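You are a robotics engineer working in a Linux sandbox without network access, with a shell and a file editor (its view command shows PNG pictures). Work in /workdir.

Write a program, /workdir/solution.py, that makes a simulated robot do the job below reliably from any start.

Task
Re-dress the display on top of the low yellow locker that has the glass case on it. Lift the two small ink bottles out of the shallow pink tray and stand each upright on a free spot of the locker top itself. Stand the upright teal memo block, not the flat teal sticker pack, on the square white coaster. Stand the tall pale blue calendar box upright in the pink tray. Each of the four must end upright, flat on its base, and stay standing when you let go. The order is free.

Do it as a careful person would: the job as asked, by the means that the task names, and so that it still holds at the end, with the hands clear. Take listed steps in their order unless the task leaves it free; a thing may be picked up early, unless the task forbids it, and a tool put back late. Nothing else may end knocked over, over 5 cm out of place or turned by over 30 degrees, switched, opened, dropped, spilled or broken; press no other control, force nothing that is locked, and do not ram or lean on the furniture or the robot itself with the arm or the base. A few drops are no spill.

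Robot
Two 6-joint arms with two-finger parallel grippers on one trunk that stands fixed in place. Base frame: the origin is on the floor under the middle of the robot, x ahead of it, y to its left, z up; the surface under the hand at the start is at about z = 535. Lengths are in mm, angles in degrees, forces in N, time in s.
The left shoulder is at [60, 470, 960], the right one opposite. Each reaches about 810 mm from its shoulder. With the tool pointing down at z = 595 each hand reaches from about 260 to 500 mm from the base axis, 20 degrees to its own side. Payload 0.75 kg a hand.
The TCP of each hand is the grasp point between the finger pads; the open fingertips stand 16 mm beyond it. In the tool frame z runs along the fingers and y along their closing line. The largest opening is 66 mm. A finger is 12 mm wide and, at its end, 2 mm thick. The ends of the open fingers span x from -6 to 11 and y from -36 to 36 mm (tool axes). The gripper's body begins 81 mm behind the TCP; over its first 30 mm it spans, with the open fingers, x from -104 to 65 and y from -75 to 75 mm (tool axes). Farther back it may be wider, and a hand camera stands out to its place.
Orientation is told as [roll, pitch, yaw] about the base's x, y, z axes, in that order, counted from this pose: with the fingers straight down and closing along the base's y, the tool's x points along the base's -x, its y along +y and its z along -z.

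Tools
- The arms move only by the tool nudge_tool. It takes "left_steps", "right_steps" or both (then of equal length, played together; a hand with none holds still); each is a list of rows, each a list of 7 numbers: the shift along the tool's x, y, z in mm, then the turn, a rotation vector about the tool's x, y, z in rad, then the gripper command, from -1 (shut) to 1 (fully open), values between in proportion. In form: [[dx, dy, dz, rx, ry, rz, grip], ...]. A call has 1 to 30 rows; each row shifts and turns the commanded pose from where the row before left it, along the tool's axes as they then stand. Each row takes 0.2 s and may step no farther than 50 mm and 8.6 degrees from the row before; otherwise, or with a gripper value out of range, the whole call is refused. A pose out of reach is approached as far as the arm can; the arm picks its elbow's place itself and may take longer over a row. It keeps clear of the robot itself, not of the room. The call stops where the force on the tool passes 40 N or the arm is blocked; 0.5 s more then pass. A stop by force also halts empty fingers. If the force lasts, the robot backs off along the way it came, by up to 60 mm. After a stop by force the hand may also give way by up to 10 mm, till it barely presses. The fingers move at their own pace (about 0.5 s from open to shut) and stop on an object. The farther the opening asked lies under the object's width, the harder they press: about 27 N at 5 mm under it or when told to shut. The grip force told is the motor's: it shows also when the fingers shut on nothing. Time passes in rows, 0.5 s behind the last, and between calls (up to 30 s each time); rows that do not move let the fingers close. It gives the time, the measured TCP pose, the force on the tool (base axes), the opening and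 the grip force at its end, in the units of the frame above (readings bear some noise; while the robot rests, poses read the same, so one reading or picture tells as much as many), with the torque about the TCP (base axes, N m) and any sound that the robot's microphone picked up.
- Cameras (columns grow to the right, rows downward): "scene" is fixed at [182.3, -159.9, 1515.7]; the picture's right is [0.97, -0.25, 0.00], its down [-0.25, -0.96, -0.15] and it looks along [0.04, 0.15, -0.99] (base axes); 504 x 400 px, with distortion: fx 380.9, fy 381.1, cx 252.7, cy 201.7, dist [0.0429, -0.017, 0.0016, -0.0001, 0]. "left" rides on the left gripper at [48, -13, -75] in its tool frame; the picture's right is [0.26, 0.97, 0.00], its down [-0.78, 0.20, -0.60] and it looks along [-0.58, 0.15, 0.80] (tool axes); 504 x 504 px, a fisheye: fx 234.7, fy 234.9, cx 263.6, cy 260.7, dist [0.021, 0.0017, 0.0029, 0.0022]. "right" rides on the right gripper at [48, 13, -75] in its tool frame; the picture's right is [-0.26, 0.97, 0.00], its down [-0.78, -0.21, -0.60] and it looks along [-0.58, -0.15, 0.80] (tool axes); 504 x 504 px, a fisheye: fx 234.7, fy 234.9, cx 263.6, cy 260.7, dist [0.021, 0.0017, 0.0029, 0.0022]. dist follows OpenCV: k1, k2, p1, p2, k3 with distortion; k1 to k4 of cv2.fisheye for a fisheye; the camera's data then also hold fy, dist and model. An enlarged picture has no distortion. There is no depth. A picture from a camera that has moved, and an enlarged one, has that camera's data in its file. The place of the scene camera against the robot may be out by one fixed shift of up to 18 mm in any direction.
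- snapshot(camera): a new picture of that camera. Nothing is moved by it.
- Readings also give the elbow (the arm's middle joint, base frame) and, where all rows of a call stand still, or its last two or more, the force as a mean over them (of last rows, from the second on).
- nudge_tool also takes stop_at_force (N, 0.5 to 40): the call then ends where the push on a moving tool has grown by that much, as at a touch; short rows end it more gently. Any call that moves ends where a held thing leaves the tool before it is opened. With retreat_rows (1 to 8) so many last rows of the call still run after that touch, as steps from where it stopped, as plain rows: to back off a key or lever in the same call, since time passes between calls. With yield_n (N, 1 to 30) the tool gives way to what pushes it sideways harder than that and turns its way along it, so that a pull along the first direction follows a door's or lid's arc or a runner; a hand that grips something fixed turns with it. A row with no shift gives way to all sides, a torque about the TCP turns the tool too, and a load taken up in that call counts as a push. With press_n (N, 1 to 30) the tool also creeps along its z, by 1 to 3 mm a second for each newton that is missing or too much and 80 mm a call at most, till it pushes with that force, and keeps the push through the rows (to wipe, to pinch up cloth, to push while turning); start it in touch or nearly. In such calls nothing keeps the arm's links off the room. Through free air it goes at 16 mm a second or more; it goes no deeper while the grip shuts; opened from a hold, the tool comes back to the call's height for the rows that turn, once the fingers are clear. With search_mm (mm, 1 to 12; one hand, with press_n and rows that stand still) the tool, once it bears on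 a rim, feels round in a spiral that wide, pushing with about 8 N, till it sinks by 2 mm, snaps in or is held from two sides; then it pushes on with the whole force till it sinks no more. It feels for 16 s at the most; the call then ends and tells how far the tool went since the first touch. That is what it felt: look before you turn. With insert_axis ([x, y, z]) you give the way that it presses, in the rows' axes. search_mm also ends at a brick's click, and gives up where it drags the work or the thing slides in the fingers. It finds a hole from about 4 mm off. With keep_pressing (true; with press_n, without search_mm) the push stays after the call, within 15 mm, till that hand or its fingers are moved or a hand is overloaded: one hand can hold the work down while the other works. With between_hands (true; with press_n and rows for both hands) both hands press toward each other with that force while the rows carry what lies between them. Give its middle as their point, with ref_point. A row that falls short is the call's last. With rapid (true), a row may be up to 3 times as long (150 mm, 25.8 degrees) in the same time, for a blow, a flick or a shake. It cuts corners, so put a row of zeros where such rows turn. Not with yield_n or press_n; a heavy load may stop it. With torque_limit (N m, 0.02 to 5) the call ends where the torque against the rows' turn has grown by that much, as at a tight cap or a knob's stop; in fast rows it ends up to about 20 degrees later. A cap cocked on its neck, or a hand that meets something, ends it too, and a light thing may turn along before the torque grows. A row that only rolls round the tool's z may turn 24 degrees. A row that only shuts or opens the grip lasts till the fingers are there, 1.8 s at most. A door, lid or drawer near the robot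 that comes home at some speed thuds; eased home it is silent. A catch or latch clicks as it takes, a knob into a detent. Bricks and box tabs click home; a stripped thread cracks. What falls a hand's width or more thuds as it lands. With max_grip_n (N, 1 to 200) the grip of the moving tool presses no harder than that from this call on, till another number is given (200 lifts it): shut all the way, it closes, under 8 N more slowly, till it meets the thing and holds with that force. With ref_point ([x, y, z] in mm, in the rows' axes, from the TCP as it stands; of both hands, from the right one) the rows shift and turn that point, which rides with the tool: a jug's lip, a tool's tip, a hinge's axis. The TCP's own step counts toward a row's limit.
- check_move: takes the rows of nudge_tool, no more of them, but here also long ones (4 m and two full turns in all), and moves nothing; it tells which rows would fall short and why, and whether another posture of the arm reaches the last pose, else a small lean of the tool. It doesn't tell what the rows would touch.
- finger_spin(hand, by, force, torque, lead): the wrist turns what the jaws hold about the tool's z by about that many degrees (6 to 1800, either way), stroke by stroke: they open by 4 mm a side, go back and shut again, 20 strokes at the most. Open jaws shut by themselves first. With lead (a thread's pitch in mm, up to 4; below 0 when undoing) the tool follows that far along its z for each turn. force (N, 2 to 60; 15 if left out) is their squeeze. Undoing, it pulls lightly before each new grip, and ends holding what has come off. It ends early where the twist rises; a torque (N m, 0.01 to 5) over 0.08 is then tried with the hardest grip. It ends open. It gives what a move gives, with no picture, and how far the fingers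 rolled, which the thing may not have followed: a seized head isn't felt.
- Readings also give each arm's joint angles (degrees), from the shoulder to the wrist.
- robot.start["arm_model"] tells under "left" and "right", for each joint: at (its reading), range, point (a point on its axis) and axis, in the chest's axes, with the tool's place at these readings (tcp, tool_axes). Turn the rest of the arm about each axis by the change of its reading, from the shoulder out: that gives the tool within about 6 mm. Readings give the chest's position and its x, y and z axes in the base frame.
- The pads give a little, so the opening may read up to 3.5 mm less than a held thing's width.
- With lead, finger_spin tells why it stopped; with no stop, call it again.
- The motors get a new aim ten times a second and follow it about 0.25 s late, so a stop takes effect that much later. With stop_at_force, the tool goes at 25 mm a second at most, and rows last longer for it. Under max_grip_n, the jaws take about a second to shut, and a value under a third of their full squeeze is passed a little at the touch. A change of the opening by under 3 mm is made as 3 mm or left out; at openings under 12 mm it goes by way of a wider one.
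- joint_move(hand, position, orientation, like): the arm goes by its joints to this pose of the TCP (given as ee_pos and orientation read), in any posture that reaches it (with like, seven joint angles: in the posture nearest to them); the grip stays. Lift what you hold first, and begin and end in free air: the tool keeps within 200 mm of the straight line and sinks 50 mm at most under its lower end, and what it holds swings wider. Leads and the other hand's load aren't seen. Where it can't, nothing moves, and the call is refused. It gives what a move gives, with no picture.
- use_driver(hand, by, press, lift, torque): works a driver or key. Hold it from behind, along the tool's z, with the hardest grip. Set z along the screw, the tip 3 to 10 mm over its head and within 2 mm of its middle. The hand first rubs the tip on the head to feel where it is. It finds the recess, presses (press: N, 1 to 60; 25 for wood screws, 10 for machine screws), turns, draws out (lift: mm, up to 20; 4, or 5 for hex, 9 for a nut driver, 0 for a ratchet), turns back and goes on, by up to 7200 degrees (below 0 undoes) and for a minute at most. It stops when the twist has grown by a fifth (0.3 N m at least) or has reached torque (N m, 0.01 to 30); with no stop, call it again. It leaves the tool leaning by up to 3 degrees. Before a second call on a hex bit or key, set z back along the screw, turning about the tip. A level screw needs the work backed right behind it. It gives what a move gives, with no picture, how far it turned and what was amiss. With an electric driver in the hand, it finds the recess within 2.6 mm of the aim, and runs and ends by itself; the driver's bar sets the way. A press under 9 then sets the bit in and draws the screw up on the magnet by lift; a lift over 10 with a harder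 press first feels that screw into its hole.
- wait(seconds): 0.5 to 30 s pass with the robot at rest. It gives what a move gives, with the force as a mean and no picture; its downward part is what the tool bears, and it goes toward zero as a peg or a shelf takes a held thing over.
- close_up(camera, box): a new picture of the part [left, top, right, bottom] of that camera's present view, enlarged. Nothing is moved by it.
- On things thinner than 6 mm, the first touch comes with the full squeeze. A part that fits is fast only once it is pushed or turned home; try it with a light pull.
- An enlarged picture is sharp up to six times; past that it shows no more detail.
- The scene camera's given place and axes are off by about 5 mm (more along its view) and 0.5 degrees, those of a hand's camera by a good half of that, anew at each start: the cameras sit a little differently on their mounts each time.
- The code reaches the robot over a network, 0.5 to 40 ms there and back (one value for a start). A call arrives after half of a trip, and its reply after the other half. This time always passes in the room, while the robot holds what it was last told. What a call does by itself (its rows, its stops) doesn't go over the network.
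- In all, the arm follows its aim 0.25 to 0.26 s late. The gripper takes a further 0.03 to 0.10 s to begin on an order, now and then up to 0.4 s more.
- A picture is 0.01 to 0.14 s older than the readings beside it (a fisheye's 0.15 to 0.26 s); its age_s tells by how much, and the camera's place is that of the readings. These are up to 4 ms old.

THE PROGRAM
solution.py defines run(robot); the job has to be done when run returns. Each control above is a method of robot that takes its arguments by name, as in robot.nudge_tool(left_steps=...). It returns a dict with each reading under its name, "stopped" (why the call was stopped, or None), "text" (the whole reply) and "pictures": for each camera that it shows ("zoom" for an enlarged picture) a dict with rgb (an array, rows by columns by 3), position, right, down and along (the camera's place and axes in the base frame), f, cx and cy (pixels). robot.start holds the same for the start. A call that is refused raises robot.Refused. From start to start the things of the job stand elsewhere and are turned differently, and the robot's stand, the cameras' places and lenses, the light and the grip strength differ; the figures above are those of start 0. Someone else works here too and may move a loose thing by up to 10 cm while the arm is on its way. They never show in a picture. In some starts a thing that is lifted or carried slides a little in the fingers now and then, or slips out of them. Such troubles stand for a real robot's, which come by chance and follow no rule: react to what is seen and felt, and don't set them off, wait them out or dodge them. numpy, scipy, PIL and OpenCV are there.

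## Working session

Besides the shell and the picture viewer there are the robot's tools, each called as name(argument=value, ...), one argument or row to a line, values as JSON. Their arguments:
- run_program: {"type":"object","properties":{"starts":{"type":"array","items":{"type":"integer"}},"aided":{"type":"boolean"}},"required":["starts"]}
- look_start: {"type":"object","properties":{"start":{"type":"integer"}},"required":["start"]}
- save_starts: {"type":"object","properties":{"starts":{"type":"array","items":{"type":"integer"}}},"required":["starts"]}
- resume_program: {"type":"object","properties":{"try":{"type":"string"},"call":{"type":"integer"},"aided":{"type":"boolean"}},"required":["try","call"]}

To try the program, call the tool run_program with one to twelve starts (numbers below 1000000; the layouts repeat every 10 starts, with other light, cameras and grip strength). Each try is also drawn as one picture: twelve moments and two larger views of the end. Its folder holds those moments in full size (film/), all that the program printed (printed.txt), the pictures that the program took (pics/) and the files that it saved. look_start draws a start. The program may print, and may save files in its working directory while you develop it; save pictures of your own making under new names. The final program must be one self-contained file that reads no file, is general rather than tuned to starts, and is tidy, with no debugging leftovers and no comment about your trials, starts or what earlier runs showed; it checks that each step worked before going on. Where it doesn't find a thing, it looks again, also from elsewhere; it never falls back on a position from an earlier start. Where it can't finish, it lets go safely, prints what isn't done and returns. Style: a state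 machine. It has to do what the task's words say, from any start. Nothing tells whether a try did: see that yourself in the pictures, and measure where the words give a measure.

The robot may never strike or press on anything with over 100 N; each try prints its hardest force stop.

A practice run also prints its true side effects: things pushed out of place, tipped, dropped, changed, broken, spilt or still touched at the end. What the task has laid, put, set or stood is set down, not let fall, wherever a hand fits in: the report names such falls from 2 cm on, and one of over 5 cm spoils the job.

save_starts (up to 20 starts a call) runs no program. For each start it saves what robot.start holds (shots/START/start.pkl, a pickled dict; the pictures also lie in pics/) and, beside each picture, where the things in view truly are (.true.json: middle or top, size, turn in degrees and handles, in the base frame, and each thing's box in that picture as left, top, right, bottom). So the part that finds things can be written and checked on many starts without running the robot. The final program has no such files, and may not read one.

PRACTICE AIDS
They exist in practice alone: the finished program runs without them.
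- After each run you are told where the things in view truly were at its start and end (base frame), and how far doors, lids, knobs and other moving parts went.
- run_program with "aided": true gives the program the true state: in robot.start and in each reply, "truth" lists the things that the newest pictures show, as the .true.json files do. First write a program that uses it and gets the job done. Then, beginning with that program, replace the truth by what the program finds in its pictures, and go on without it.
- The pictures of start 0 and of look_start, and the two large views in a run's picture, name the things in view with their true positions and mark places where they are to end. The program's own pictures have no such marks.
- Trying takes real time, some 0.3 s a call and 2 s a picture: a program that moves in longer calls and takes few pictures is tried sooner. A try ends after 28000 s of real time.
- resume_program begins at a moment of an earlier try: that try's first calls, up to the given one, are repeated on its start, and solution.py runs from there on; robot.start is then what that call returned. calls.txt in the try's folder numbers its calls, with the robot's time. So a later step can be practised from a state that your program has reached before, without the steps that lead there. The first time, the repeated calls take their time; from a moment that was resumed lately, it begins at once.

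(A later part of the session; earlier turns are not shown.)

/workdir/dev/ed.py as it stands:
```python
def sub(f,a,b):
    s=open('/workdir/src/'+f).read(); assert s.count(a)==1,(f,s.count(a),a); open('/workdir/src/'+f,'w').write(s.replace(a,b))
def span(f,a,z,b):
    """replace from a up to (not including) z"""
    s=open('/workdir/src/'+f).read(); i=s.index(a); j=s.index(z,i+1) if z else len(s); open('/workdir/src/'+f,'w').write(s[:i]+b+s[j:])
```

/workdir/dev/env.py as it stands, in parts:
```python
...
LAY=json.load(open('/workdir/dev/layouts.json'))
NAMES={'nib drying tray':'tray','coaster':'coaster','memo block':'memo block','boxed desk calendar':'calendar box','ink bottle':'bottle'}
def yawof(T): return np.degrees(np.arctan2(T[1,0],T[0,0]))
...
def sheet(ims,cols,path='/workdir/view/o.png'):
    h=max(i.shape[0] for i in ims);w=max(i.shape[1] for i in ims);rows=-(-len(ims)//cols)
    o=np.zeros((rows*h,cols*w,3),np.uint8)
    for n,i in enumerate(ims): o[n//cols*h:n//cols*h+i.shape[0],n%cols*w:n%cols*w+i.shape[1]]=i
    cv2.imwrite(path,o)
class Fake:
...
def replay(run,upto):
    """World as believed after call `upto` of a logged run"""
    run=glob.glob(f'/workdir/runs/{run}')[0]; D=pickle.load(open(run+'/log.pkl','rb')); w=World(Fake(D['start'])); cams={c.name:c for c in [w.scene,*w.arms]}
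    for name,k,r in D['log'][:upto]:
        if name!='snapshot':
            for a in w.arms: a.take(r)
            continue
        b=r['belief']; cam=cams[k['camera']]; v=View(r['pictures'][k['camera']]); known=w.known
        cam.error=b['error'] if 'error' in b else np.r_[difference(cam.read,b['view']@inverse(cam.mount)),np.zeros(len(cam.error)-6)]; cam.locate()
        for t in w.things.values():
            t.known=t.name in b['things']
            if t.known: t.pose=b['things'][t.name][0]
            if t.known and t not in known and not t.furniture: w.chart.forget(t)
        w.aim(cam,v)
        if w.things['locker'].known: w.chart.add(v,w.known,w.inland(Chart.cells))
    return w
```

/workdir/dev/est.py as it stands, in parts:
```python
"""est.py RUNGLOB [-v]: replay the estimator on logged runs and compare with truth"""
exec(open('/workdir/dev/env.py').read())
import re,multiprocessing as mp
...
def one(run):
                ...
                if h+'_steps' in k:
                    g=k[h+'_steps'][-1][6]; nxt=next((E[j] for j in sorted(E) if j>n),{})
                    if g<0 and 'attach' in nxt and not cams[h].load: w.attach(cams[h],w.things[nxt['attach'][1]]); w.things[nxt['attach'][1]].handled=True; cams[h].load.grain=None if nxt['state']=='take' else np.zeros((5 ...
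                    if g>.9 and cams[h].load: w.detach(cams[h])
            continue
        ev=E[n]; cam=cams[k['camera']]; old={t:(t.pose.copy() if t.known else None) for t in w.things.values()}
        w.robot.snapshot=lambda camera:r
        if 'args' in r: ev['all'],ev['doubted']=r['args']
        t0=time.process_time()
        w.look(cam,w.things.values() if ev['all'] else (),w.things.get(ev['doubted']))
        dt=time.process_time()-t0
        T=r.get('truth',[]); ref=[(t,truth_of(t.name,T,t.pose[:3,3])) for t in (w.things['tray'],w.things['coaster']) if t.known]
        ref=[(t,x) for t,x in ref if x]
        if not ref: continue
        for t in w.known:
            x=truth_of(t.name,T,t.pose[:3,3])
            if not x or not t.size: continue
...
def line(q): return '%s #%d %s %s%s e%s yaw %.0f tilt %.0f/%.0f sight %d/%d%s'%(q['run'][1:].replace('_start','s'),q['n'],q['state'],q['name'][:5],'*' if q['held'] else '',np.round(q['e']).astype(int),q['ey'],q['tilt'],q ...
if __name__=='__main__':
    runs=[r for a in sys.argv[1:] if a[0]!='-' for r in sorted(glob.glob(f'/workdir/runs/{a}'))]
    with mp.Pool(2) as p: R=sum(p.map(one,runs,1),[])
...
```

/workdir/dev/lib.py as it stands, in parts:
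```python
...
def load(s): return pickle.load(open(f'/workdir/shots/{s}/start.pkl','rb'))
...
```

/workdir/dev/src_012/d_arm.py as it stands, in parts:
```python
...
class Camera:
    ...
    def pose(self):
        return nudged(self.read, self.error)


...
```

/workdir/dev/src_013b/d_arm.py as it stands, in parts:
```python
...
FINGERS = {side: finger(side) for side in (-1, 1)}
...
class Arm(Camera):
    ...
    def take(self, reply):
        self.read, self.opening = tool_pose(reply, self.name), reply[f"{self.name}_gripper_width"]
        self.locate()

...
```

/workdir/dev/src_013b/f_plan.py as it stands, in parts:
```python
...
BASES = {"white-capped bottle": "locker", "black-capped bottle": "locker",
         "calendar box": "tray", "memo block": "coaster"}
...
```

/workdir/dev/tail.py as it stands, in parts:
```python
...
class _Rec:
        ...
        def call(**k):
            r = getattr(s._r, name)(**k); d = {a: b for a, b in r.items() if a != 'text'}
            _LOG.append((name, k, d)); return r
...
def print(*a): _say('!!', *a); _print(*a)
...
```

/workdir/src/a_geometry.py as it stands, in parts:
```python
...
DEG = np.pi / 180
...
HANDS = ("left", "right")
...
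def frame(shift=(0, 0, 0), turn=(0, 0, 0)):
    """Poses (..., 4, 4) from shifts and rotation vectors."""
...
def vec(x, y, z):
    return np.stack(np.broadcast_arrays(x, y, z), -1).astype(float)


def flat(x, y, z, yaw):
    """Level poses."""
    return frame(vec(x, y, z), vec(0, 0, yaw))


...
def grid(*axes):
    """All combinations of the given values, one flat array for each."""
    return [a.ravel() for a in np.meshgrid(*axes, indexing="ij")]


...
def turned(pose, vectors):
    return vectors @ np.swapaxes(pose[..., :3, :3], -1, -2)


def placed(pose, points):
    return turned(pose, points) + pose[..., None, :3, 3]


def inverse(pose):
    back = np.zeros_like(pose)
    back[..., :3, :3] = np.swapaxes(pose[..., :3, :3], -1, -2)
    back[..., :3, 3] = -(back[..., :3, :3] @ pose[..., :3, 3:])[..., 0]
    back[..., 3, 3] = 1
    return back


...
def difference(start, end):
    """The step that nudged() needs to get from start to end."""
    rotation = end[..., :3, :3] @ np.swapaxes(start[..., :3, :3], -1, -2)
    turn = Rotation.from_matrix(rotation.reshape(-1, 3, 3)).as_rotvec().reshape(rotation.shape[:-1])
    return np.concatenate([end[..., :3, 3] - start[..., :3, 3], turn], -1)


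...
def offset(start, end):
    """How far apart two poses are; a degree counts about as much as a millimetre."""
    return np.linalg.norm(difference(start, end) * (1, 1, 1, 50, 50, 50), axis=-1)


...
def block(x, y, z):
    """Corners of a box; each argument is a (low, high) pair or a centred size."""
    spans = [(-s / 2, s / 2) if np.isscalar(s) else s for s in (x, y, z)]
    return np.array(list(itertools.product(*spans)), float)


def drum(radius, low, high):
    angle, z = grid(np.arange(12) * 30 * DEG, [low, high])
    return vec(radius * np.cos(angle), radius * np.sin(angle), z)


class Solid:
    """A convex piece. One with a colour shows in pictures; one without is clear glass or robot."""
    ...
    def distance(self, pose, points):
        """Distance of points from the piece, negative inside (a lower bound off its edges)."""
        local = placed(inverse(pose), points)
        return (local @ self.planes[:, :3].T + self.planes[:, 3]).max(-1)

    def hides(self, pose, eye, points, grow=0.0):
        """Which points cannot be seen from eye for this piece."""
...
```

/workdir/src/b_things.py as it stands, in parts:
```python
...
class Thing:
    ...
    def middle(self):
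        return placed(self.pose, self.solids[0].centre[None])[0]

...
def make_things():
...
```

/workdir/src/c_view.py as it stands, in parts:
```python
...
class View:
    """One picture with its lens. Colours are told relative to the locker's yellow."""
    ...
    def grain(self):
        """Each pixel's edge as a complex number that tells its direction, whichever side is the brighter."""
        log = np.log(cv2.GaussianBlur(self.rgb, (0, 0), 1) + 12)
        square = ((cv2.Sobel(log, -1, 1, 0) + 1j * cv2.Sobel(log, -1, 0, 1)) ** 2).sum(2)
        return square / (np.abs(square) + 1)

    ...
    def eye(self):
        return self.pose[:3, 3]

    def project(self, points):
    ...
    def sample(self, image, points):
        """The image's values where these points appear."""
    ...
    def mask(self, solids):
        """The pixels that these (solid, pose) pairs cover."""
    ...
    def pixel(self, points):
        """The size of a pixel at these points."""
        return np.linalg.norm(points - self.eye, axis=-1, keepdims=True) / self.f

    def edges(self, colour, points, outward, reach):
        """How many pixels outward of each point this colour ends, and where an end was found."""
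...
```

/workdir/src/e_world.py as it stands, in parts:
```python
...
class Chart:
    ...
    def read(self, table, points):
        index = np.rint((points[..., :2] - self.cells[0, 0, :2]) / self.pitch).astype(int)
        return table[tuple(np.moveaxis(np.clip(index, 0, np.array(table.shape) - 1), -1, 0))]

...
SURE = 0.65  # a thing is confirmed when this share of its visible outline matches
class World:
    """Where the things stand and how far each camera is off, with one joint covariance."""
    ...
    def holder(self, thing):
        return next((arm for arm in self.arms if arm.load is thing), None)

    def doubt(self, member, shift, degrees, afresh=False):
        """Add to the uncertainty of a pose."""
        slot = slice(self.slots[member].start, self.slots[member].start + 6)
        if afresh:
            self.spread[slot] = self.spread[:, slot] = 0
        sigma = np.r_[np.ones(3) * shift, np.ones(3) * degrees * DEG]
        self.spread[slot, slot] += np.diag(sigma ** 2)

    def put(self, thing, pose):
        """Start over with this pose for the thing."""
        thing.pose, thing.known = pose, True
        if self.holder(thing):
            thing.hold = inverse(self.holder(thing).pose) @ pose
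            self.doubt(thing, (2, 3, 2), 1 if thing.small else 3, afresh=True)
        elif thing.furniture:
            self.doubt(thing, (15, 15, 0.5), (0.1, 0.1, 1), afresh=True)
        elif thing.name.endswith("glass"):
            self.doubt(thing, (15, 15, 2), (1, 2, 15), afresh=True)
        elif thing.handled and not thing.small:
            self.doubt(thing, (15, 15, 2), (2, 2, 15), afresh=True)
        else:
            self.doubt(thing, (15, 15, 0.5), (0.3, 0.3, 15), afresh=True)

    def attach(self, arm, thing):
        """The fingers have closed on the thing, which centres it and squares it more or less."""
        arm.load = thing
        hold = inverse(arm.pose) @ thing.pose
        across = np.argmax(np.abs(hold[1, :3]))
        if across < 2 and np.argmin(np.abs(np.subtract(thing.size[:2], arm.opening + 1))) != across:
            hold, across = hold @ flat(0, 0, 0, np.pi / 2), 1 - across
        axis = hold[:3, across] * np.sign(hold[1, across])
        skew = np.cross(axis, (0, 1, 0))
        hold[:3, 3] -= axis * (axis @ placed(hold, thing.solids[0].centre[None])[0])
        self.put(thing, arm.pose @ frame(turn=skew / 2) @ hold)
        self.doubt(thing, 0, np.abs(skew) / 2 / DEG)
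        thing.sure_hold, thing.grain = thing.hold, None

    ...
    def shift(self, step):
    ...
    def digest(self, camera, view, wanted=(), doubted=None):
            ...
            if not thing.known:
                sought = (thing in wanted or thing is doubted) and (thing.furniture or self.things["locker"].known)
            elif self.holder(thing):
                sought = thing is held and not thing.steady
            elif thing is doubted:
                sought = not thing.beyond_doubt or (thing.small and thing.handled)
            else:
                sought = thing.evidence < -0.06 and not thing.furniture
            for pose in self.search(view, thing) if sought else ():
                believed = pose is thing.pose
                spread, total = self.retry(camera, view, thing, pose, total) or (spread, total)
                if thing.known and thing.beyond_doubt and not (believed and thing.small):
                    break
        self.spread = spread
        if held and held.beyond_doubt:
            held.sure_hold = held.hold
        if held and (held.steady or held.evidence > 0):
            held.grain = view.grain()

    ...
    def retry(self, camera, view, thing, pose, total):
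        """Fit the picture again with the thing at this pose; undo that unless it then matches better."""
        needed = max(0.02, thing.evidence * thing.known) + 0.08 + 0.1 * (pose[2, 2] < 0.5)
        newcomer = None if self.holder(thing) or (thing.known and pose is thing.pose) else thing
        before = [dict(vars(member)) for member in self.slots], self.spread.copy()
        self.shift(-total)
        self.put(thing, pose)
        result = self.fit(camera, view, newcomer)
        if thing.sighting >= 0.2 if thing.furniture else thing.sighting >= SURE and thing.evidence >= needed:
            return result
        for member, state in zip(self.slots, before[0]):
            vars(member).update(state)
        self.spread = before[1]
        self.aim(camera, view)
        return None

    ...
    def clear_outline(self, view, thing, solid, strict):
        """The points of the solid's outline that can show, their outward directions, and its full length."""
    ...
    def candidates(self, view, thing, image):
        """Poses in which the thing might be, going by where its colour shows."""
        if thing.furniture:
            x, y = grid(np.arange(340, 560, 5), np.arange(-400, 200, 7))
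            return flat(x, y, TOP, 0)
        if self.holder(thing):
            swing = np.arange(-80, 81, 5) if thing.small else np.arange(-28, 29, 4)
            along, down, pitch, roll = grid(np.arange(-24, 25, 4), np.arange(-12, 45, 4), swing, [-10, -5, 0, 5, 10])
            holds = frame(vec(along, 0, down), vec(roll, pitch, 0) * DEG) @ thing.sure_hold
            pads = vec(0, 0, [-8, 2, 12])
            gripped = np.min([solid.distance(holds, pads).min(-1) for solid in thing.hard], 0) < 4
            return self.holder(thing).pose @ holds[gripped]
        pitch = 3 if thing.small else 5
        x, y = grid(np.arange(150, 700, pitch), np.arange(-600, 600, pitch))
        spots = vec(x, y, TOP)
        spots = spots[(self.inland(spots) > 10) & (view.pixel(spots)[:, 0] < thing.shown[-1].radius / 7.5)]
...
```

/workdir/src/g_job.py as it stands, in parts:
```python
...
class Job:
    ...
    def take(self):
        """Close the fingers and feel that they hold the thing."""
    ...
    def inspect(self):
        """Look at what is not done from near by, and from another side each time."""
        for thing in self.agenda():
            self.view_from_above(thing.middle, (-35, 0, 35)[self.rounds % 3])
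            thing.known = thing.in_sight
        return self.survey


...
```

```bash
cd /workdir && cat > dev/dbg.py <<'E'
"""dbg.py run call...: print searches of the replay at these calls; crops round the thing"""
src=open('/workdir/dev/est.py').read().split("if __name__")[0]; exec(src)
IM=[]; want=set(map(int,sys.argv[2:])); N=[0]; D6=np.array([1,1,1,57,57,57])
_look=World.look; _retry=World.retry; _search=World.search
def crop(w,v,t,text,col=None):
    u,q=v.project(t.middle[None]); r=int(max(60 if t.small else 110,1)/v.pixel(t.middle)[0]); r=min(r,200); SZ=260; f=SZ/2/r
    M=np.array([[f,0,SZ/2-f*u[0]],[0,f,SZ/2-f*q[0]]])
    im=cv2.warpAffine(np.uint8(255*v.colours[col][...,None].repeat(3,2)) if col else np.uint8(255*(v.rgb[:,:,::-1]/255)**.7),M,(SZ,SZ),flags=cv2.INTER_CUBIC)
    for s in t.shown:
        P,o,_=w.clear_outline(v,t,s,False)
        if not len(P): continue
        g,ok=v.edges(s.colour,P,o,4); ok&=np.abs(g)<2*np.hypot(.5,s.roughness/v.pixel(P)[:,0])+.3
        for a,b,k in zip(*v.project(P),ok): cv2.circle(im,tuple(np.int32(M@(a,b,1))),2,(0,255,0) if k else (0,0,255),-1)
    cv2.putText(im,text,(3,14),0,.45,(255,255,0),1); IM.append(im); sheet(IM[:20],5)
def look(w,*a):
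    import inspect; N[0]=inspect.stack()[1].frame.f_locals['n']
    if N[0]>max(want): sys.exit()
    _look(w,*a)
    if N[0] in want: print('#',N[0],*['hold %s %d/%d %s'%(difference(np.eye(4),inverse(x.load.hold))*D6,100*x.load.sighting,100*x.load.visible,x.load.steady) for x in w.arms if x.load])
def search(w,v,t):
    if N[0] in want and t.size:
        print('  search',t.name,'%d/%d'%(100*t.sighting,100*t.visible),difference(np.eye(4),inverse(t.hold))*D6 if w.holder(t) else '')
        if t.pose is not None: crop(w,v,t,'#%d before'%N[0],t.shown[0].colour)
    return _search(w,v,t)
def retry(w,c,v,t,p,tot):
    f=w.fit; res=[]
    def fit(*a):
        r=f(*a); res.append((t.sighting,t.visible,t.pose))
        if N[0] in want and t.size: crop(w,v,t,'%d/%d tilt %d'%(100*t.sighting,100*t.visible,np.degrees(np.arccos(min(1,t.pose[2,2])))))
        return r
    w.fit=fit; r=_retry(w,c,v,t,p,tot); del w.fit
    sh=(lambda p:difference(np.eye(4),inverse(p)@c.pose)*D6) if w.holder(t) else lambda p:np.r_[p[:3,3],yawof(p),p[2,2]]
    if N[0] in want and t.size: print('   retry',sh(p),'->',sh(res[0][2]),'%d/%d'%(100*res[0][0],100*res[0][1]),r is not None)
    return r
_lk=View.likeness
def likeness(v,t,P,free):
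    s=_lk(v,t,P,free)
    if N[0] in want and t.size: up=P[:,2,2]>.5; print('   likeness n%d upright %.2f lying %.2f'%(len(P),s[up].max(initial=0),s[~up].max(initial=0)))
    return s
World.look,World.search,World.retry,View.likeness=look,search,retry,likeness
one(glob.glob('/workdir/runs/'+sys.argv[1])[0])
E
export OMP_NUM_THREADS=1 OPENBLAS_NUM_THREADS=1
(python3 dev/dbg.py 011_start10 37 | head -20; cp view/o.png view/a.png;  python3 dev/dbg.py 011_start17 64 | head; cp view/o.png view/b.png; python3 dev/dbg.py 013_start40 130 135 | head -20; cp view/o.png view/c.png)
python3 -c "
import cv2,numpy as np
I=[cv2.imread('/workdir/view/%s.png'%c) for c in 'abc']; cv2.imwrite('/workdir/view/o.png',np.vstack(I))"
```

```text
  search white-capped bottle 2/85 
   likeness n13560 upright 0.77 lying 0.79
   likeness n1 upright 0.03 lying 0.00
   retry [ 438. -264.  535.    8.    1.] -> [ 436.7 -263.6  535.    13.1    1. ] 100/66 True
# 37
  search black-capped bottle 78/45 [   3.4    3.7   42.8  116.1 -117.7   18.6]
   retry [   3.4    3.7   42.8  116.1 -117.7   18.6] -> [   3.4    3.7   43.2  116.3 -117.5   18.7] 78/45 False
   likeness n22605 upright 0.70 lying 0.39
   likeness n1 upright 0.65 lying 0.00
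   retry [   1.1    4.3   47.   110.2 -113.7   17.6] -> [   2.8    3.1   46.6  110.3 -113.9   17.5] 82/44 False
   retry [  -0.    -2.1   52.4  121.4 -123.5    8.5] -> [   1.1   -1.    52.8  121.6 -123.4    8.4] 81/52 False
# 64 hold [   3.4    3.7   42.8  116.1 -117.7   18.6] 78/45 False
# 130
# 135
```

View /workdir/view/o.png

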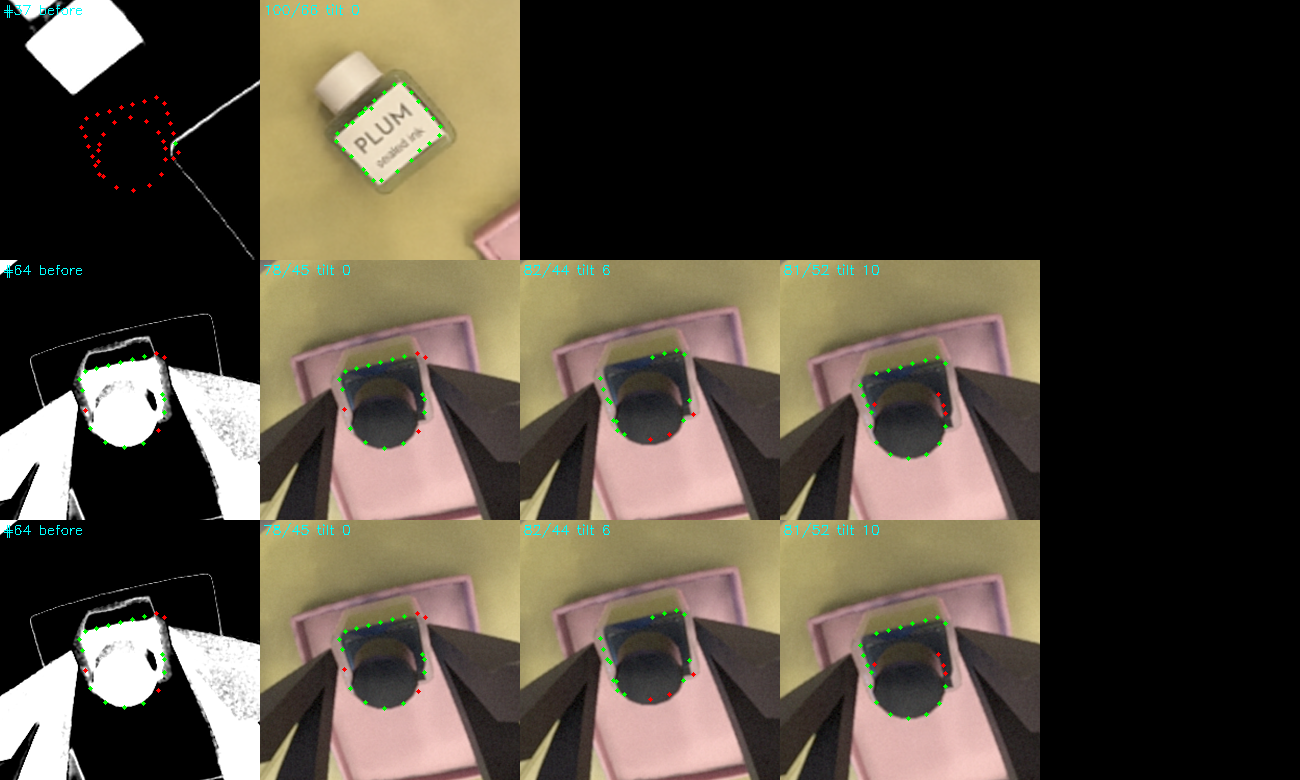

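```bash
cd /workdir && python3 - <<'E'
exec(open('dev/ed.py').read())
span('e_world.py','''            for pose in self.search(view, thing) if sought''','''        self.spread = spread
''','''            for pose in self.search(view, thing) if sought else ():
                spread, total = self.retry(camera, view, thing, pose, total) or (spread, total)
                if thing.known and thing.beyond_doubt and not (thing.small and thing.handled):
                    break
''')
span('e_world.py','''    def retry(''','''        for member, state in zip''','''    def merit(self, view, thing, pixel):
        """The evidence for a pose. A bottle's outline says little of how it lies, so its area counts too."""
        if not (thing.known and thing.in_sight):
            return 0
        own = view.mask([(solid, thing.pose) for solid in thing.shown]) * self.free(view, thing)
        return thing.evidence + thing.small * (own * view.colours["not ground"]).sum() * pixel ** 2 / 1500

    def retry(self, camera, view, thing, pose, total):
        """Fit the picture again with the thing at this pose; undo that unless it then matches better."""
        pixel = view.pixel(pose[:3, 3])[0]
        margin = (0.02 if self.holder(thing) else 0.08) + 0.1 * (pose[2, 2] < 0.5)
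        needed = self.merit(view, thing, pixel) + margin
        newcomer = None if self.holder(thing) or (thing.known and pose is thing.pose) else thing
        before = [dict(vars(member)) for member in self.slots], self.spread.copy()
        self.shift(-total)
        self.put(thing, pose)
        result = self.fit(camera, view, newcomer)
        if thing.sighting >= 0.2 if thing.furniture else (
                thing.sighting >= SURE and thing.evidence >= max(0.1, margin)
                and self.merit(view, thing, pixel) >= needed):
            return result
''')
span('e_world.py','''    def search(''',None,'''    def free(self, view, thing):
        """The pixels that neither the robot nor another thing accounts for."""
        taken = [(solid, other.pose) for other in self.known for solid in other.shown
                 if other is not thing and other.evidence > -0.1 and not other.furniture
                 and not (thing.size and other.name == "tray") and not self.holder(thing)]
        return view.inside * cv2.erode(1 - view.mask(taken + [screen[:2] for screen in view.screens]), None)

    def search(self, view, thing):
        """Poses worth trying: the one believed, then a few upright and lying ones that may be better."""
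        if thing.known and thing.sighting > 0.2 and not thing.beyond_doubt:
            yield thing.pose
        free = self.free(view, thing)
        poses = self.candidates(view, thing, view.colours[thing.shown[-1].colour] * free)
        if not len(poses):
            return
        likeness, lying = view.likeness(thing, poses, free), poses[:, 2, 2] < 0.5
        least = 0.06 if thing.furniture else 0.5 if thing.pose is None else 0.3
        if thing.known:
            least = max(least, view.likeness(thing, thing.pose[None], free)[0] + 0.03)
        groups = [(likeness - least) * ~lying, (likeness - max(0.45, likeness.max() - 0.15, least - 0.15)) * lying]
        for _, scores in itertools.product(range(1 if thing.furniture else 3), groups):
            if scores.max() > 0:
                best = poses[np.argmax(scores)]
                scores[offset(best, poses) < 15] = 0
                if thing.pose is not None and thing.period > DEG:  # of look-alike turns, the nearest
                    turns = best @ flat(0, 0, 0, np.arange(0, 6.2, thing.period))
                    best = turns[np.argmin(offset(thing.pose, turns))]
                yield best
''')
sub('e_world.py','swing, [-10, -5, 0, 5, 10])','swing, [-14, -7, 0, 7, 14])')
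sub('e_world.py','self.doubt(thing, (2, 3, 2), 1 if thing.small else 3, afresh=True)','self.doubt(thing, (2, 3, 2), 3, afresh=True)')
sub('e_world.py','''        self.doubt(thing, 0, np.abs(skew) / 2 / DEG)''','''        self.doubt(thing, (2, 3, 2), (1 if thing.small else 3) + np.abs(skew) / 2 / DEG, afresh=True)''')
s=open('dev/est.py').read()
s=s.replace("        t0=time.process_time()","        if ev['state']=='recover' and not cam is w.scene and not cam.load: ev['doubted']=ev['thing']\n        t0=time.process_time()")
open('dev/est.py','w').write(s)
E
export OMP_NUM_THREADS=1 OPENBLAS_NUM_THREADS=1; time python3 dev/est.py 013_start40 013_start44 011_start10 011_start17 -v | cut -c1-150 | grep -v "white\* e\[[ -]*[012] *[-0-5]* *[-0-2]*\]" | head -60
```

```text
mean look time 1.29
white free 23 xy [0.5 1.7 2.3] z [0.1 0.2 0.3] yaw [ 1.1 52.5 65.4] tilt [0.  0.1 0.1] sight [52. 73. 89.] vis [40. 54. 76.]
white held 46 xy [1.  1.9 5.6] z [0.4 1.4 1.9] yaw [0.8 1.6 9.3] tilt [0.6 4.5 8.8] sight [25. 29. 58.] vis [29. 37. 54.]
black free 34 xy [ 1.   9.1 10.5] z [ 0.2 11.  11. ] yaw [0.7 1.8 2.8] tilt [ 0.1 90.  90. ] sight [73. 80. 89.] vis [24. 41. 62.]
black held 54 xy [3.6 6.6 7.3] z [ 3.1 13.9 15.3] yaw [0.8 3.6 4. ] tilt [ 1.3 17.6 39.6] sight [63. 78. 85.] vis [26. 36. 45.]
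calen free 9 xy [1.  2.  2.1] z [0.2 0.3 0.3] yaw [0.4 0.5 0.5] tilt [0.1 0.4 0.5] sight [ 93.  99. 100.] vis [ 97.  99. 100.]
calen held 19 xy [0.7 1.2 1.5] z [0.6 1.  1.2] yaw [0.2 0.4 0.5] tilt [0.3 0.6 0.7] sight [ 94.  95. 100.] vis [53. 53. 60.]
memo free 9 xy [ 5.8 20.2 70.3] z [ 0.1  7.3 35.1] yaw [0.6 0.8 0.8] tilt [ 0.2 18.  89.1] sight [ 13.  72. 100.] vis [ 86.  86. 100.]
memo held 14 xy [4.5 7.2 7.6] z [0.6 1.5 2.3] yaw [0.4 0.7 0.9] tilt [0.8 4.6 5.5] sight [100. 100. 100.] vis [41. 44. 50.]
71 bad
13s40 #32 lift black* e[ 3 -7 11] yaw 0 tilt 80/40 sight 73/71
13s40 #34 try_again black* e[ 2 -7 10] yaw 1 tilt 79/40 sight 73/71
13s40 #36 set_down black* e[ 3 -1 11] yaw 1 tilt 102/64 sight 63/71
13s40 #40 set_down black* e[ 3 -1 10] yaw -0 tilt 102/64 sight 67/66
13s40 #43 set_down black* e[ 3 -1 10] yaw 0 tilt 102/63 sight 70/71
13s40 #48 release black e[0 0 0] yaw 0 tilt 90/90 sight 93/78 JUMP
13s40 #130 recover black e[-10   3  11] yaw 0 tilt 0/90 sight 84/61
13s40 #133 recover black e[-10   3  11] yaw 1 tilt 0/90 sight 80/59
13s40 #135 recover black e[-9  3 11] yaw 1 tilt 0/90 sight 78/54
13s40 #138 recover black e[-9  2 11] yaw 1 tilt 0/90 sight 85/64
13s40 #140 recover black e[-9  3 11] yaw 1 tilt 0/90 sight 73/61
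13s40 #206 recover white e[1 0 0] yaw -2 tilt 0/0 sight 94/85 JUMP
13s40 #208 recover black e[ 2 -1  0] yaw 1 tilt 90/90 sight 100/71 JUMP
13s44 #62 recover black e[ 0 -4  0] yaw -1 tilt 0/0 sight 84/61 JUMP
13s44 #95 carry black e[ 1 -1  0] yaw 0 tilt 0/0 sight 81/52 JUMP
13s44 #141 recover white e[-1  0  0] yaw -0 tilt 0/0 sight 90/76 JUMP
13s44 #144 recover black e[-9 -7  0] yaw 87 tilt 0/0 sight 82/40 JUMP
11s10 #12 approach white e[ 0 -1  0] yaw 0 tilt 0/0 sight 87/76 JUMP
11s10 #37 back_off white e[ 1 -1  0] yaw -2 tilt 90/90 sight 91/85 JUMP
11s10 #53 lift black* e[-2  6  5] yaw 2 tilt 21/5 sight 84/45
11s10 #55 carry black* e[-2  6  5] yaw 2 tilt 21/5 sight 84/45
11s10 #57 carry black* e[-2  7  4] yaw 3 tilt 20/5 sight 86/35
11s10 #59 carry black* e[-2  6  5] yaw 3 tilt 20/5 sight 88/42
11s10 #61 carry black* e[-2  6  6] yaw 4 tilt 20/5 sight 94/45
11s10 #63 carry black* e[-2  6  5] yaw 4 tilt 20/5 sight 94/45
11s10 #67 line_up black* e[-2  6  5] yaw 4 tilt 19/4 sight 87/38
11s10 #70 set_down black* e[-1  5  5] yaw 4 tilt 19/4 sight 86/35
11s10 #76 lift black* e[-1  6  5] yaw 4 tilt 19/4 sight 93/38
11s10 #78 carry black* e[-2  6  4] yaw 4 tilt 8/8 sight 94/40
11s10 #80 carry black* e[-3  6  3] yaw 4 tilt 7/9 sight 87/38
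11s10 #83 line_up black* e[-2  6  3] yaw 3 tilt 6/9 sight 93/35
11s10 #154 lift memo * e[-4  3  0] yaw 0 tilt 6/1 sight 100/54
11s10 #159 lift memo * e[-4  4  0] yaw 0 tilt 6/1 sight 100/54
11s10 #166 back_off memo  e[-70   9  35] yaw -1 tilt 1/90 sight 13/95 JUMP
11s10 #168 survey memo  e[ 2  2 -1] yaw 0 tilt 90/90 sight 91/87 JUMP
11s17 #20 approach white e[0 0 0] yaw -65 tilt 0/0 sight 95/52
11s17 #25 approach white e[0 0 0] yaw -65 tilt 0/0 sight 90/50
11s17 #28 approach white e[0 0 0] yaw -65 tilt 0/0 sight 82/40
11s17 #64 lift black* e[-1 -3 13] yaw 0 tilt 1/18 sight 84/45
11s17 #67 lift black* e[-1 -4 14] yaw 0 tilt 1/19 sight 89/45
real	2m58.804s
user	4m46.912s
sys	0m26.002s
```

```bash
cd /workdir && cat > dev/held.py <<'E'
"""collect in-hand bottle pictures with true centre (tool frame) into /tmp/held.pkl"""
exec(open('/workdir/dev/env.py').read())
R=[]
for run in sorted(glob.glob('/workdir/runs/01[1-9]*')):
    D=pickle.load(open(run+'/log.pkl','rb')); T={t.name:t for t in make_things()}; w=World(Fake(D['start'])); shut=None; pre=None; first=None
    def loc(r,arm):
        tr=[x for x in r.get('truth',[]) if x['name'] in('ink bottle','memo block','boxed desk calendar')]
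        if not tr: return None,None
        x=min(tr,key=lambda x:np.linalg.norm(np.array(x['centre'])-arm.read[:3,3])); return x,placed(inverse(arm.read),np.array([x['centre']],float))[0]
    for i,(name,k,r) in enumerate(D['log']):
        if name!='snapshot':
            for a in w.arms: a.take(r)
            h=next((h for h in('left','right') if h+'_steps' in k),None); was=shut
            shut=h if k[h+'_steps'][-1][6]<0 and r[h+'_gripper_width']>5 else None
            if shut and not was: first=loc(r,w.arms[HANDS.index(h)])[1]; h0=pre; count=0
            continue
        if k['camera']=='scene': continue
        b=r['belief']; arm=w.arms[HANDS.index(k['camera'])]; tool=b['view']@inverse(arm.mount)
        N=[n for n in BASES if n in b['things']]
        if not N: continue
        nm=min(N,key=lambda n:np.linalg.norm(placed(b['things'][n][0],T[n].solids[0].centre[None])[0]-tool[:3,3]))
        hold=inverse(tool)@b['things'][nm][0]
        if k['camera']!=shut: pre=hold; continue
        x,l=loc(r,arm)
        if 'bottle' not in nm or x is None or first is None: continue
        count+=1
        R.append(dict(run=run[-12:].split('/')[-1],n=i+1,name=nm,pic=r['pictures'][shut],tool=tool,view=b['view'],hold=hold,h0=h0,moved=l-first,tilt=x['tilt'],count=count,opening=arm.opening,side=arm.side))
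pickle.dump(R,open('/tmp/held.pkl','wb')); print(len(R))
E
export OMP_NUM_THREADS=1 OPENBLAS_NUM_THREADS=1; python3 dev/held.py; cat > /tmp/z.py <<'E'
exec(open('/workdir/dev/env.py').read())
R=pickle.load(open('/tmp/held.pkl','rb')); T={t.name:t for t in make_things()}; rng=np.random.default_rng(1)
Q=[q for q in R if np.linalg.norm(q['moved'])<3 and q['tilt']<5]; ims=[]
for q in [Q[i] for i in rng.choice(len(Q),6)]:
    v=View(q['pic']); v.pose=q['view']; t=T[q['name']]; P=q['tool']@q['hold']; u,w=v.project(placed(P,np.array([[0,0,32.]]))); r=100; SZ=330; f=SZ/2/r
    M=np.array([[f,0,SZ/2-f*u[0]],[0,f,SZ/2-f*w[0]]]); im=cv2.warpAffine(np.uint8(255*(v.rgb[:,:,::-1]/255)**.6),M,(SZ,SZ),flags=cv2.INTER_CUBIC)
    g=cv2.warpAffine(np.uint8(255*np.abs(v.grain())**.5)[...,None].repeat(3,2),M,(SZ,SZ))
    for s,c in zip(t.solids,((0,255,0),(0,0,255),(255,0,0))):
        for a,b in zip(*v.project(placed(P,s.skin))): cv2.circle(g,tuple(np.int32(M@(a,b,1))),1,c,-1)
    ims+=[im,g]
sheet(ims,4)
E
python3 /tmp/z.py
```

```text
664
```

View /workdir/view/o.png

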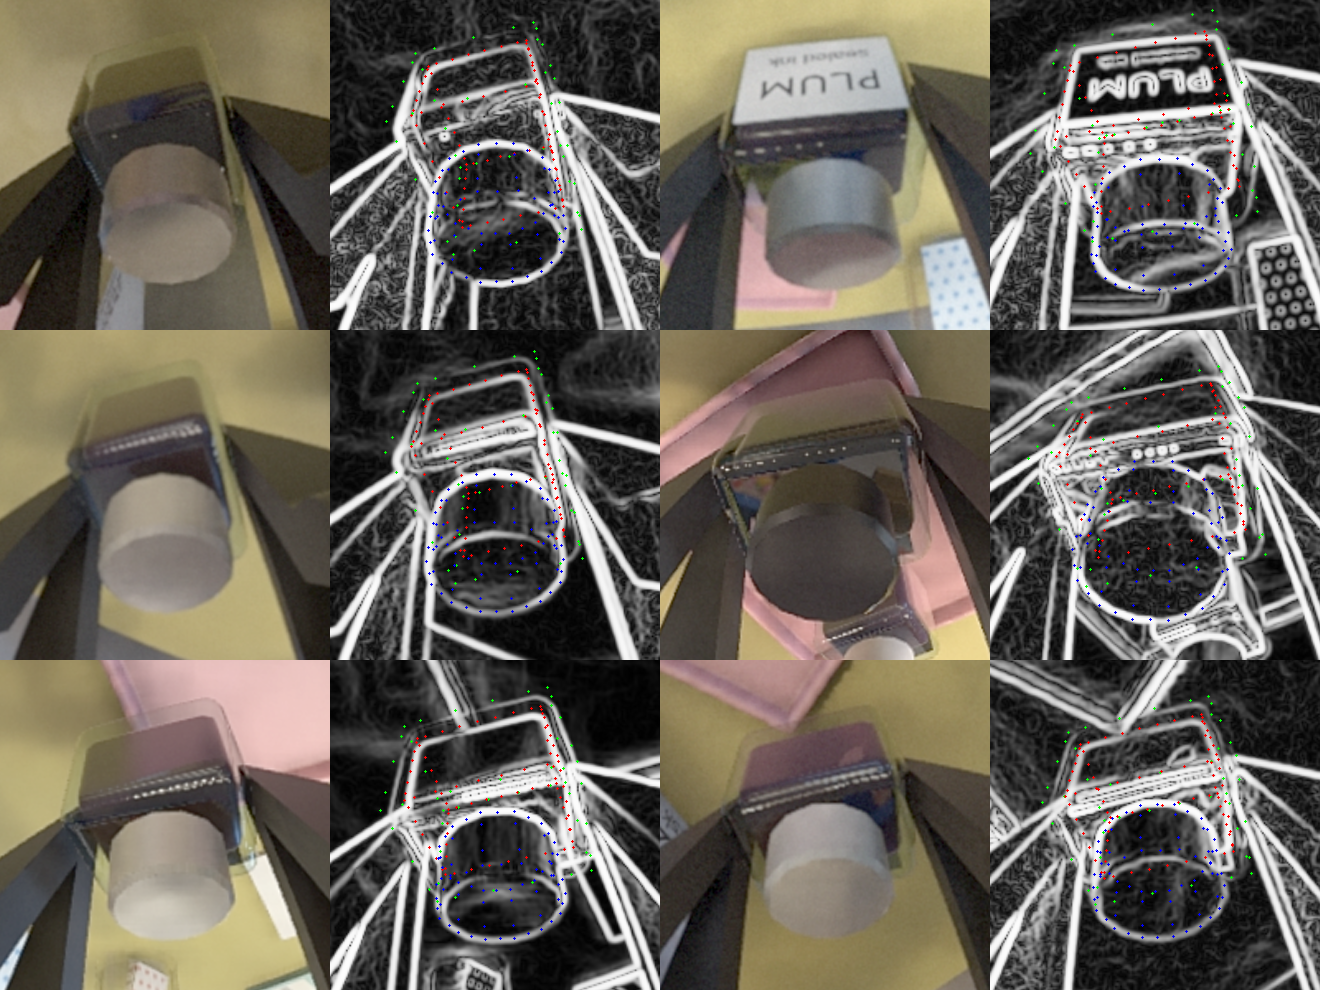

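```bash
cd /workdir && cat > dev/t_grain.py <<'E'
exec(open('/workdir/dev/env.py').read())
import multiprocessing as mp; cv2.setNumThreads(1)
R=pickle.load(open('/tmp/held.pkl','rb')); T={t.name:t for t in make_things()}
C=float(os.environ.get('C',.05)); B=float(os.environ.get('B',1))
INK=Solid(block(35.5,27.5,(float(os.environ.get('Z0',4)),float(os.environ.get('Z1',32)))),pitch=5); CAP=Solid(drum(13,42,56),pitch=7)
def grain(v,c,b):
    log=np.log(cv2.GaussianBlur(v.rgb,(0,0),1)+12); sq=((cv2.Sobel(log,-1,1,0)+1j*cv2.Sobel(log,-1,0,1))**2).sum(2); g=sq/(np.abs(sq)+c)
    return [cv2.GaussianBlur(np.dstack([g.real,g.imag]).astype(np.float32),(0,0),s) for s in b]
def score(v,G,poses,wt=(1,1.5)):
    num=den=0
    for s,o,k in ((INK,CAP,wt[0]),(CAP,INK,wt[1])):
        P=placed(poses,s.points); f=[(turned(poses,s.faces[:,j])*(P-v.eye)).sum(-1)<0 for j in (0,1)]
        vis=(f[0]!=f[1])|(f[0]&((s.faces[:,0]*s.faces[:,1]).sum(-1)<.5)); vis&=~o.hides(poses,v.eye,P)
        p=P[vis]; a=v.project(p); b=v.project(p+turned(poses,s.tangents)[vis]); d=((b[0]-a[0])+1j*(b[1]-a[1]))*v.pixel(p)[:,0]
        g=v.sample(G,p); w=np.zeros(vis.shape); fit=np.zeros(vis.shape)
        w[vis]=k*np.abs(d)*g[:,2]; fit[vis]=-((g[:,0]-1j*g[:,1])*d*d).real/(np.abs(d)**2+1e-6)
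        num=num+(w*fit).sum(-1); den=den+w.sum(-1)
    return num/(den+15)
def setup(q):
    v=View(q['pic']); v.pose=q['view']; fing=[(s,q['tool']@frame((0,sd*q['opening']/2,0))) for sd,s in FINGERS.items()]
    free=v.inside*(1-cv2.dilate(v.mask(fing),np.ones((3,3)))); return v,[np.dstack([g,free]) for g in grain(v,C,(2.5,B))]
def refine(v,G,tool,hold,rng):
    for k in (1,1,.7,.5,.35,.25):
        st=rng.normal(size=(300,6))*np.array([2,1.2,2.5,.05,.05,.03])*k; st[0]=0
        c=placed(hold,np.array([[0,0,36.]]))[0]; H=frame(c+st[:,:3],st[:,3:])@frame(-c)@hold
        s=score(v,G[k<.9],tool@H); hold=H[np.argmax(s)]
    return hold,s.max()
def mid(h): return placed(h,np.array([[0,0,28.]]))[0]
def job(q):
    v,G=setup(q); rng=np.random.default_rng(0); tool=q['tool']; h0=q['h0']; t0=time.process_time()
    h0=frame((0,-mid(h0)[1],0))@h0
    along,down,pitch,roll=grid(np.arange(-24,25,4),np.arange(-12,45,4),np.arange(-80,81,8),[-16,-8,0,8,16])
    H=frame(vec(along,0,down),vec(roll,pitch,0)*DEG)@h0; H=H[np.min([s.distance(H,vec(0,0,[-8,2,12])).min(-1) for s in T[q['name']].hard],0)<4]
    s=score(v,G[0],tool@H); res=[]
    for _ in range(5):
        b=H[np.argmax(s)]; s[offset(b,H)<15]=-1; res.append(refine(v,G,tool,b,rng))
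    res.append(refine(v,G,tool,h0,rng)); near=res[-1][1]; res.sort(key=lambda r:-r[1]); h,sc=res[0]
    sec=max([r[1] for r in res if offset(r[0],h)>12],default=0); W=tool@h
    return dict(tag='%s #%d %s'%(q['run'],q['n'],q['name'][:3]),e=mid(h)-mid(h0)-q['moved'],moved=q['moved'],tilt=np.degrees(np.arccos(min(1,W[2,2]))),tt=q['tilt'],s=sc,sec=sec,near=near,dt=time.process_time()-t0)
def line(r): return '%s moved %s e %s tilt %.0f/%.0f score %.2f second %.2f near %.2f'%(r['tag'],r['moved'].round(),r['e'].round(),r['tilt'],r['tt'],r['s'],r['sec'],r['near'])
if __name__=='__main__':
    rng=np.random.default_rng(1); R=[q for q in R if not(q['run']=='013_start40' and 60<q['n']<120)]
    S=[q for q in R if np.linalg.norm(q['moved'])>6 and (q['count']<4 or q['n']%4==0)]; U=[q for q in R if np.linalg.norm(q['moved'])<3]; U=[U[i] for i in rng.choice(len(U),50,replace=False)]
    with mp.Pool(2) as p: A=p.map(job,S); Bq=p.map(job,U)
    for r in A: print(line(r))
    P=lambda a:np.percentile(a,[10,50,90,100]).round(2).tolist()
    print('unslid e',P([np.linalg.norm(r['e']) for r in Bq]),'mean',np.mean([r['e'] for r in Bq],0),'tilt',P([abs(r['tilt']-r['tt']) for r in Bq]),'score',P([r['s'] for r in Bq]),'lead',P([r['s']-r['sec'] for r in Bq]),'dt %.1f'%Bq[0]['dt'])
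    for r in Bq:
        if np.linalg.norm(r['e'])>5 or abs(r['tilt']-r['tt'])>8: print(' ',line(r))
E
export OMP_NUM_THREADS=1 OPENBLAS_NUM_THREADS=1; time python3 dev/t_grain.py 2>&1 | sed 's/  */ /g' | head -60
```

```text
011_start10 #80 bla moved [ 7. -1. -0.] e [-6. 1. -3.] tilt 15/9 score 0.56 second 0.53 near 0.56
011_start10 #88 bla moved [ 8. -2. -0.] e [-7. 3. 2.] tilt 5/9 score 0.55 second 0.55 near 0.55
011_start11 #32 whi moved [-0. 9. -1.] e [ -1. -11. 2.] tilt 1/1 score 0.59 second 0.53 near 0.59
011_start11 #36 whi moved [ 4. 11. 0.] e [ -5. -13. 1.] tilt 2/1 score 0.60 second 0.55 near 0.60
011_start11 #68 bla moved [ 9. 2. -0.] e [-10. -3. 2.] tilt 2/0 score 0.63 second 0.53 near 0.63
011_start11 #72 bla moved [14. -5. 0.] e [-13. 4. 0.] tilt 4/0 score 0.61 second 0.48 near 0.60
011_start11 #76 bla moved [ 9. -10. 1.] e [-9. 9. -1.] tilt 3/1 score 0.62 second 0.52 near 0.61
011_start11 #84 bla moved [ 10. -10. 2.] e [-9. 8. -2.] tilt 4/2 score 0.63 second 0.50 near 0.62
011_start11 #92 bla moved [ 10. -11. 2.] e [-9. 10. -1.] tilt 3/2 score 0.61 second 0.51 near 0.60
011_start15 #62 bla moved [ 6. -0. 29.] e [-1. 2. -2.] tilt 3/1 score 0.53 second 0.47 near 0.45
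011_start17 #64 bla moved [-2. -0. 20.] e [0. 1. 3.] tilt 23/18 score 0.62 second 0.58 near 0.46
011_start17 #67 bla moved [-3. -1. 21.] e [0. 2. 2.] tilt 18/19 score 0.62 second 0.55 near 0.50
011_start17 #69 bla moved [-1. -3. 21.] e [-8. 3. 3.] tilt 4/15 score 0.58 second 0.58 near 0.50
011_start28 #76 bla moved [ 0. -6. 3.] e [ 0. 6. -1.] tilt 6/4 score 0.58 second 0.53 near 0.55
011_start5 #80 bla moved [-3. -1. 5.] e [-3. -1. -4.] tilt 16/3 score 0.55 second 0.54 near 0.54
011_start5 #84 bla moved [-4. -0. 5.] e [ 3. -2. -2.] tilt 1/3 score 0.60 second 0.56 near 0.60
011_start5 #88 bla moved [-4. 2. 5.] e [ 3. -4. -2.] tilt 1/3 score 0.58 second 0.54 near 0.58
011_start9 #25 whi moved [ 4. -4. -1.] e [-5. 4. 0.] tilt 6/1 score 0.61 second 0.46 near 0.61
011_start9 #40 whi moved [ 4. -9. -2.] e [-4. 8. -1.] tilt 8/1 score 0.60 second 0.50 near 0.60
011_start9 #80 bla moved [ 6. -3. 1.] e [-6. 3. -1.] tilt 3/3 score 0.60 second 0.52 near 0.60
011_start9 #84 bla moved [ 5. -3. 2.] e [-6. 3. 1.] tilt 5/7 score 0.64 second 0.55 near 0.63
011_start9 #88 bla moved [ 5. -4. 2.] e [-6. 4. 1.] tilt 6/9 score 0.62 second 0.56 near 0.62
011_start9 #96 bla moved [ 6. -4. 0.] e [-7. 4. 3.] tilt 2/0 score 0.59 second 0.45 near 0.59
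011_start9 #100 bla moved [ 6. -5. 0.] e [-8. 5. 4.] tilt 2/0 score 0.59 second 0.54 near 0.58
012_start15 #33 whi moved [-2. 0. 16.] e [1. 0. 2.] tilt 4/0 score 0.55 second 0.49 near 0.35
012_start15 #35 whi moved [-3. 1. 15.] e [ 2. -0. 1.] tilt 5/0 score 0.54 second 0.49 near 0.35
012_start15 #40 whi moved [-1. 0. 15.] e [-0. 0. 2.] tilt 8/4 score 0.59 second 0.57 near 0.50
012_start28 #22 whi moved [-3. 1. 18.] e [-1. -1. -0.] tilt 2/1 score 0.63 second 0.49 near 0.54
012_start28 #24 whi moved [-3. 2. 17.] e [-0. -1. -0.] tilt 2/1 score 0.63 second 0.50 near 0.54
012_start28 #27 whi moved [-5. 3. 16.] e [ 1. -4. 1.] tilt 5/7 score 0.63 second 0.50 near 0.63
012_start28 #50 whi moved [ 5. -2. 4.] e [-5. 2. -2.] tilt 0/1 score 0.59 second 0.48 near 0.59
012_start28 #52 whi moved [ 7. -3. 6.] e [-8. 4. -5.] tilt 2/2 score 0.63 second 0.47 near 0.63
012_start28 #56 whi moved [15. -1. 8.] e [-15. 1. -8.] tilt 1/4 score 0.64 second 0.58 near 0.64
012_start28 #60 whi moved [14. -1. 9.] e [-15. 1. -8.] tilt 1/4 score 0.65 second 0.59 near 0.65
012_start28 #68 whi moved [14. -1. 9.] e [-15. 1. -8.] tilt 1/4 score 0.65 second 0.60 near 0.65
012_start28 #76 whi moved [14. -1. 9.] e [-15. 1. -8.] tilt 1/4 score 0.64 second 0.59 near 0.64
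012_start28 #84 whi moved [15. -0. 9.] e [-16. -0. -8.] tilt 1/0 score 0.64 second 0.51 near 0.63
012_start28 #148 bla moved [ 7. -4. 4.] e [-12. 4. -7.] tilt 17/1 score 0.56 second 0.52 near 0.52
012_start28 #152 bla moved [ 7. -4. 4.] e [-11. 5. -7.] tilt 16/0 score 0.57 second 0.51 near 0.51
012_start31 #26 bla moved [12. 2. -0.] e [-14. -2. 2.] tilt 2/1 score 0.59 second 0.50 near 0.59
012_start31 #28 bla moved [14. -4. 0.] e [-16. 3. 2.] tilt 2/0 score 0.56 second 0.51 near 0.56
012_start31 #32 bla moved [16. -5. -1.] e [-18. 4. 3.] tilt 1/0 score 0.57 second 0.52 near 0.56
012_start31 #80 whi moved [12. -2. -0.] e [-14. 2. 1.] tilt 3/0 score 0.59 second 0.52 near 0.56
012_start31 #84 whi moved [13. -9. 0.] e [-16. 9. 2.] tilt 2/1 score 0.51 second 0.44 near 0.49
012_start31 #88 whi moved [ 9. -13. 2.] e [-10. 13. -3.] tilt 4/1 score 0.56 second 0.53 near 0.56
012_start31 #108 whi moved [ 10. -14. 3.] e [-11. 14. -3.] tilt 3/2 score 0.54 second 0.51 near 0.54
012_start39 #71 whi moved [-4. 5. -1.] e [ 1. -6. 2.] tilt 3/1 score 0.56 second 0.40 near 0.55
012_start39 #84 whi moved [-4. 7. -0.] e [ 2. -9. 3.] tilt 6/10 score 0.60 second 0.50 near 0.60
012_start39 #88 whi moved [-3. 7. -0.] e [ 1. -9. 3.] tilt 6/9 score 0.59 second 0.50 near 0.59
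013_start40 #32 bla moved [-8. -1. 19.] e [-3. 1. 3.] tilt 34/40 score 0.53 second 0.45 near 0.30
013_start40 #34 bla moved [-8. -1. 19.] e [-3. 2. 3.] tilt 34/40 score 0.52 second 0.47 near 0.33
013_start40 #36 bla moved [-11. 0. 19.] e [-2. -1. 6.] tilt 65/64 score 0.57 second 0.56 near 0.31
013_start40 #40 bla moved [-11. 1. 19.] e [-2. 0. 12.] tilt 78/64 score 0.56 second 0.51 near 0.30
013_start41 #23 bla moved [ 1. -7. 0.] e [-2. 7. 1.] tilt 3/0 score 0.61 second 0.53 near 0.60
013_start41 #25 bla moved [ 3. -8. 1.] e [-4. 9. -1.] tilt 4/0 score 0.62 second 0.50 near 0.62
013_start41 #44 bla moved [ 4. -8. 3.] e [-5. 8. -3.] tilt 3/1 score 0.60 second 0.50 near 0.60
013_start41 #48 bla moved [ 5. -8. 3.] e [-6. 9. -3.] tilt 4/1 score 0.59 second 0.49 near 0.59
013_start41 #98 whi moved [-2. -7. 1.] e [ 1. 7. -1.] tilt 4/1 score 0.63 second 0.50 near 0.63
013_start41 #100 whi moved [ 2. -10. 1.] e [-4. 11. -1.] tilt 4/0 score 0.60 second 0.45 near 0.60
013_start41 #104 whi moved [ 4. -10. 2.] e [-5. 11. -2.] tilt 3/1 score 0.63 second 0.49 near 0.63
real	1m32.391s
user	2m27.840s
sys	0m18.344s
```

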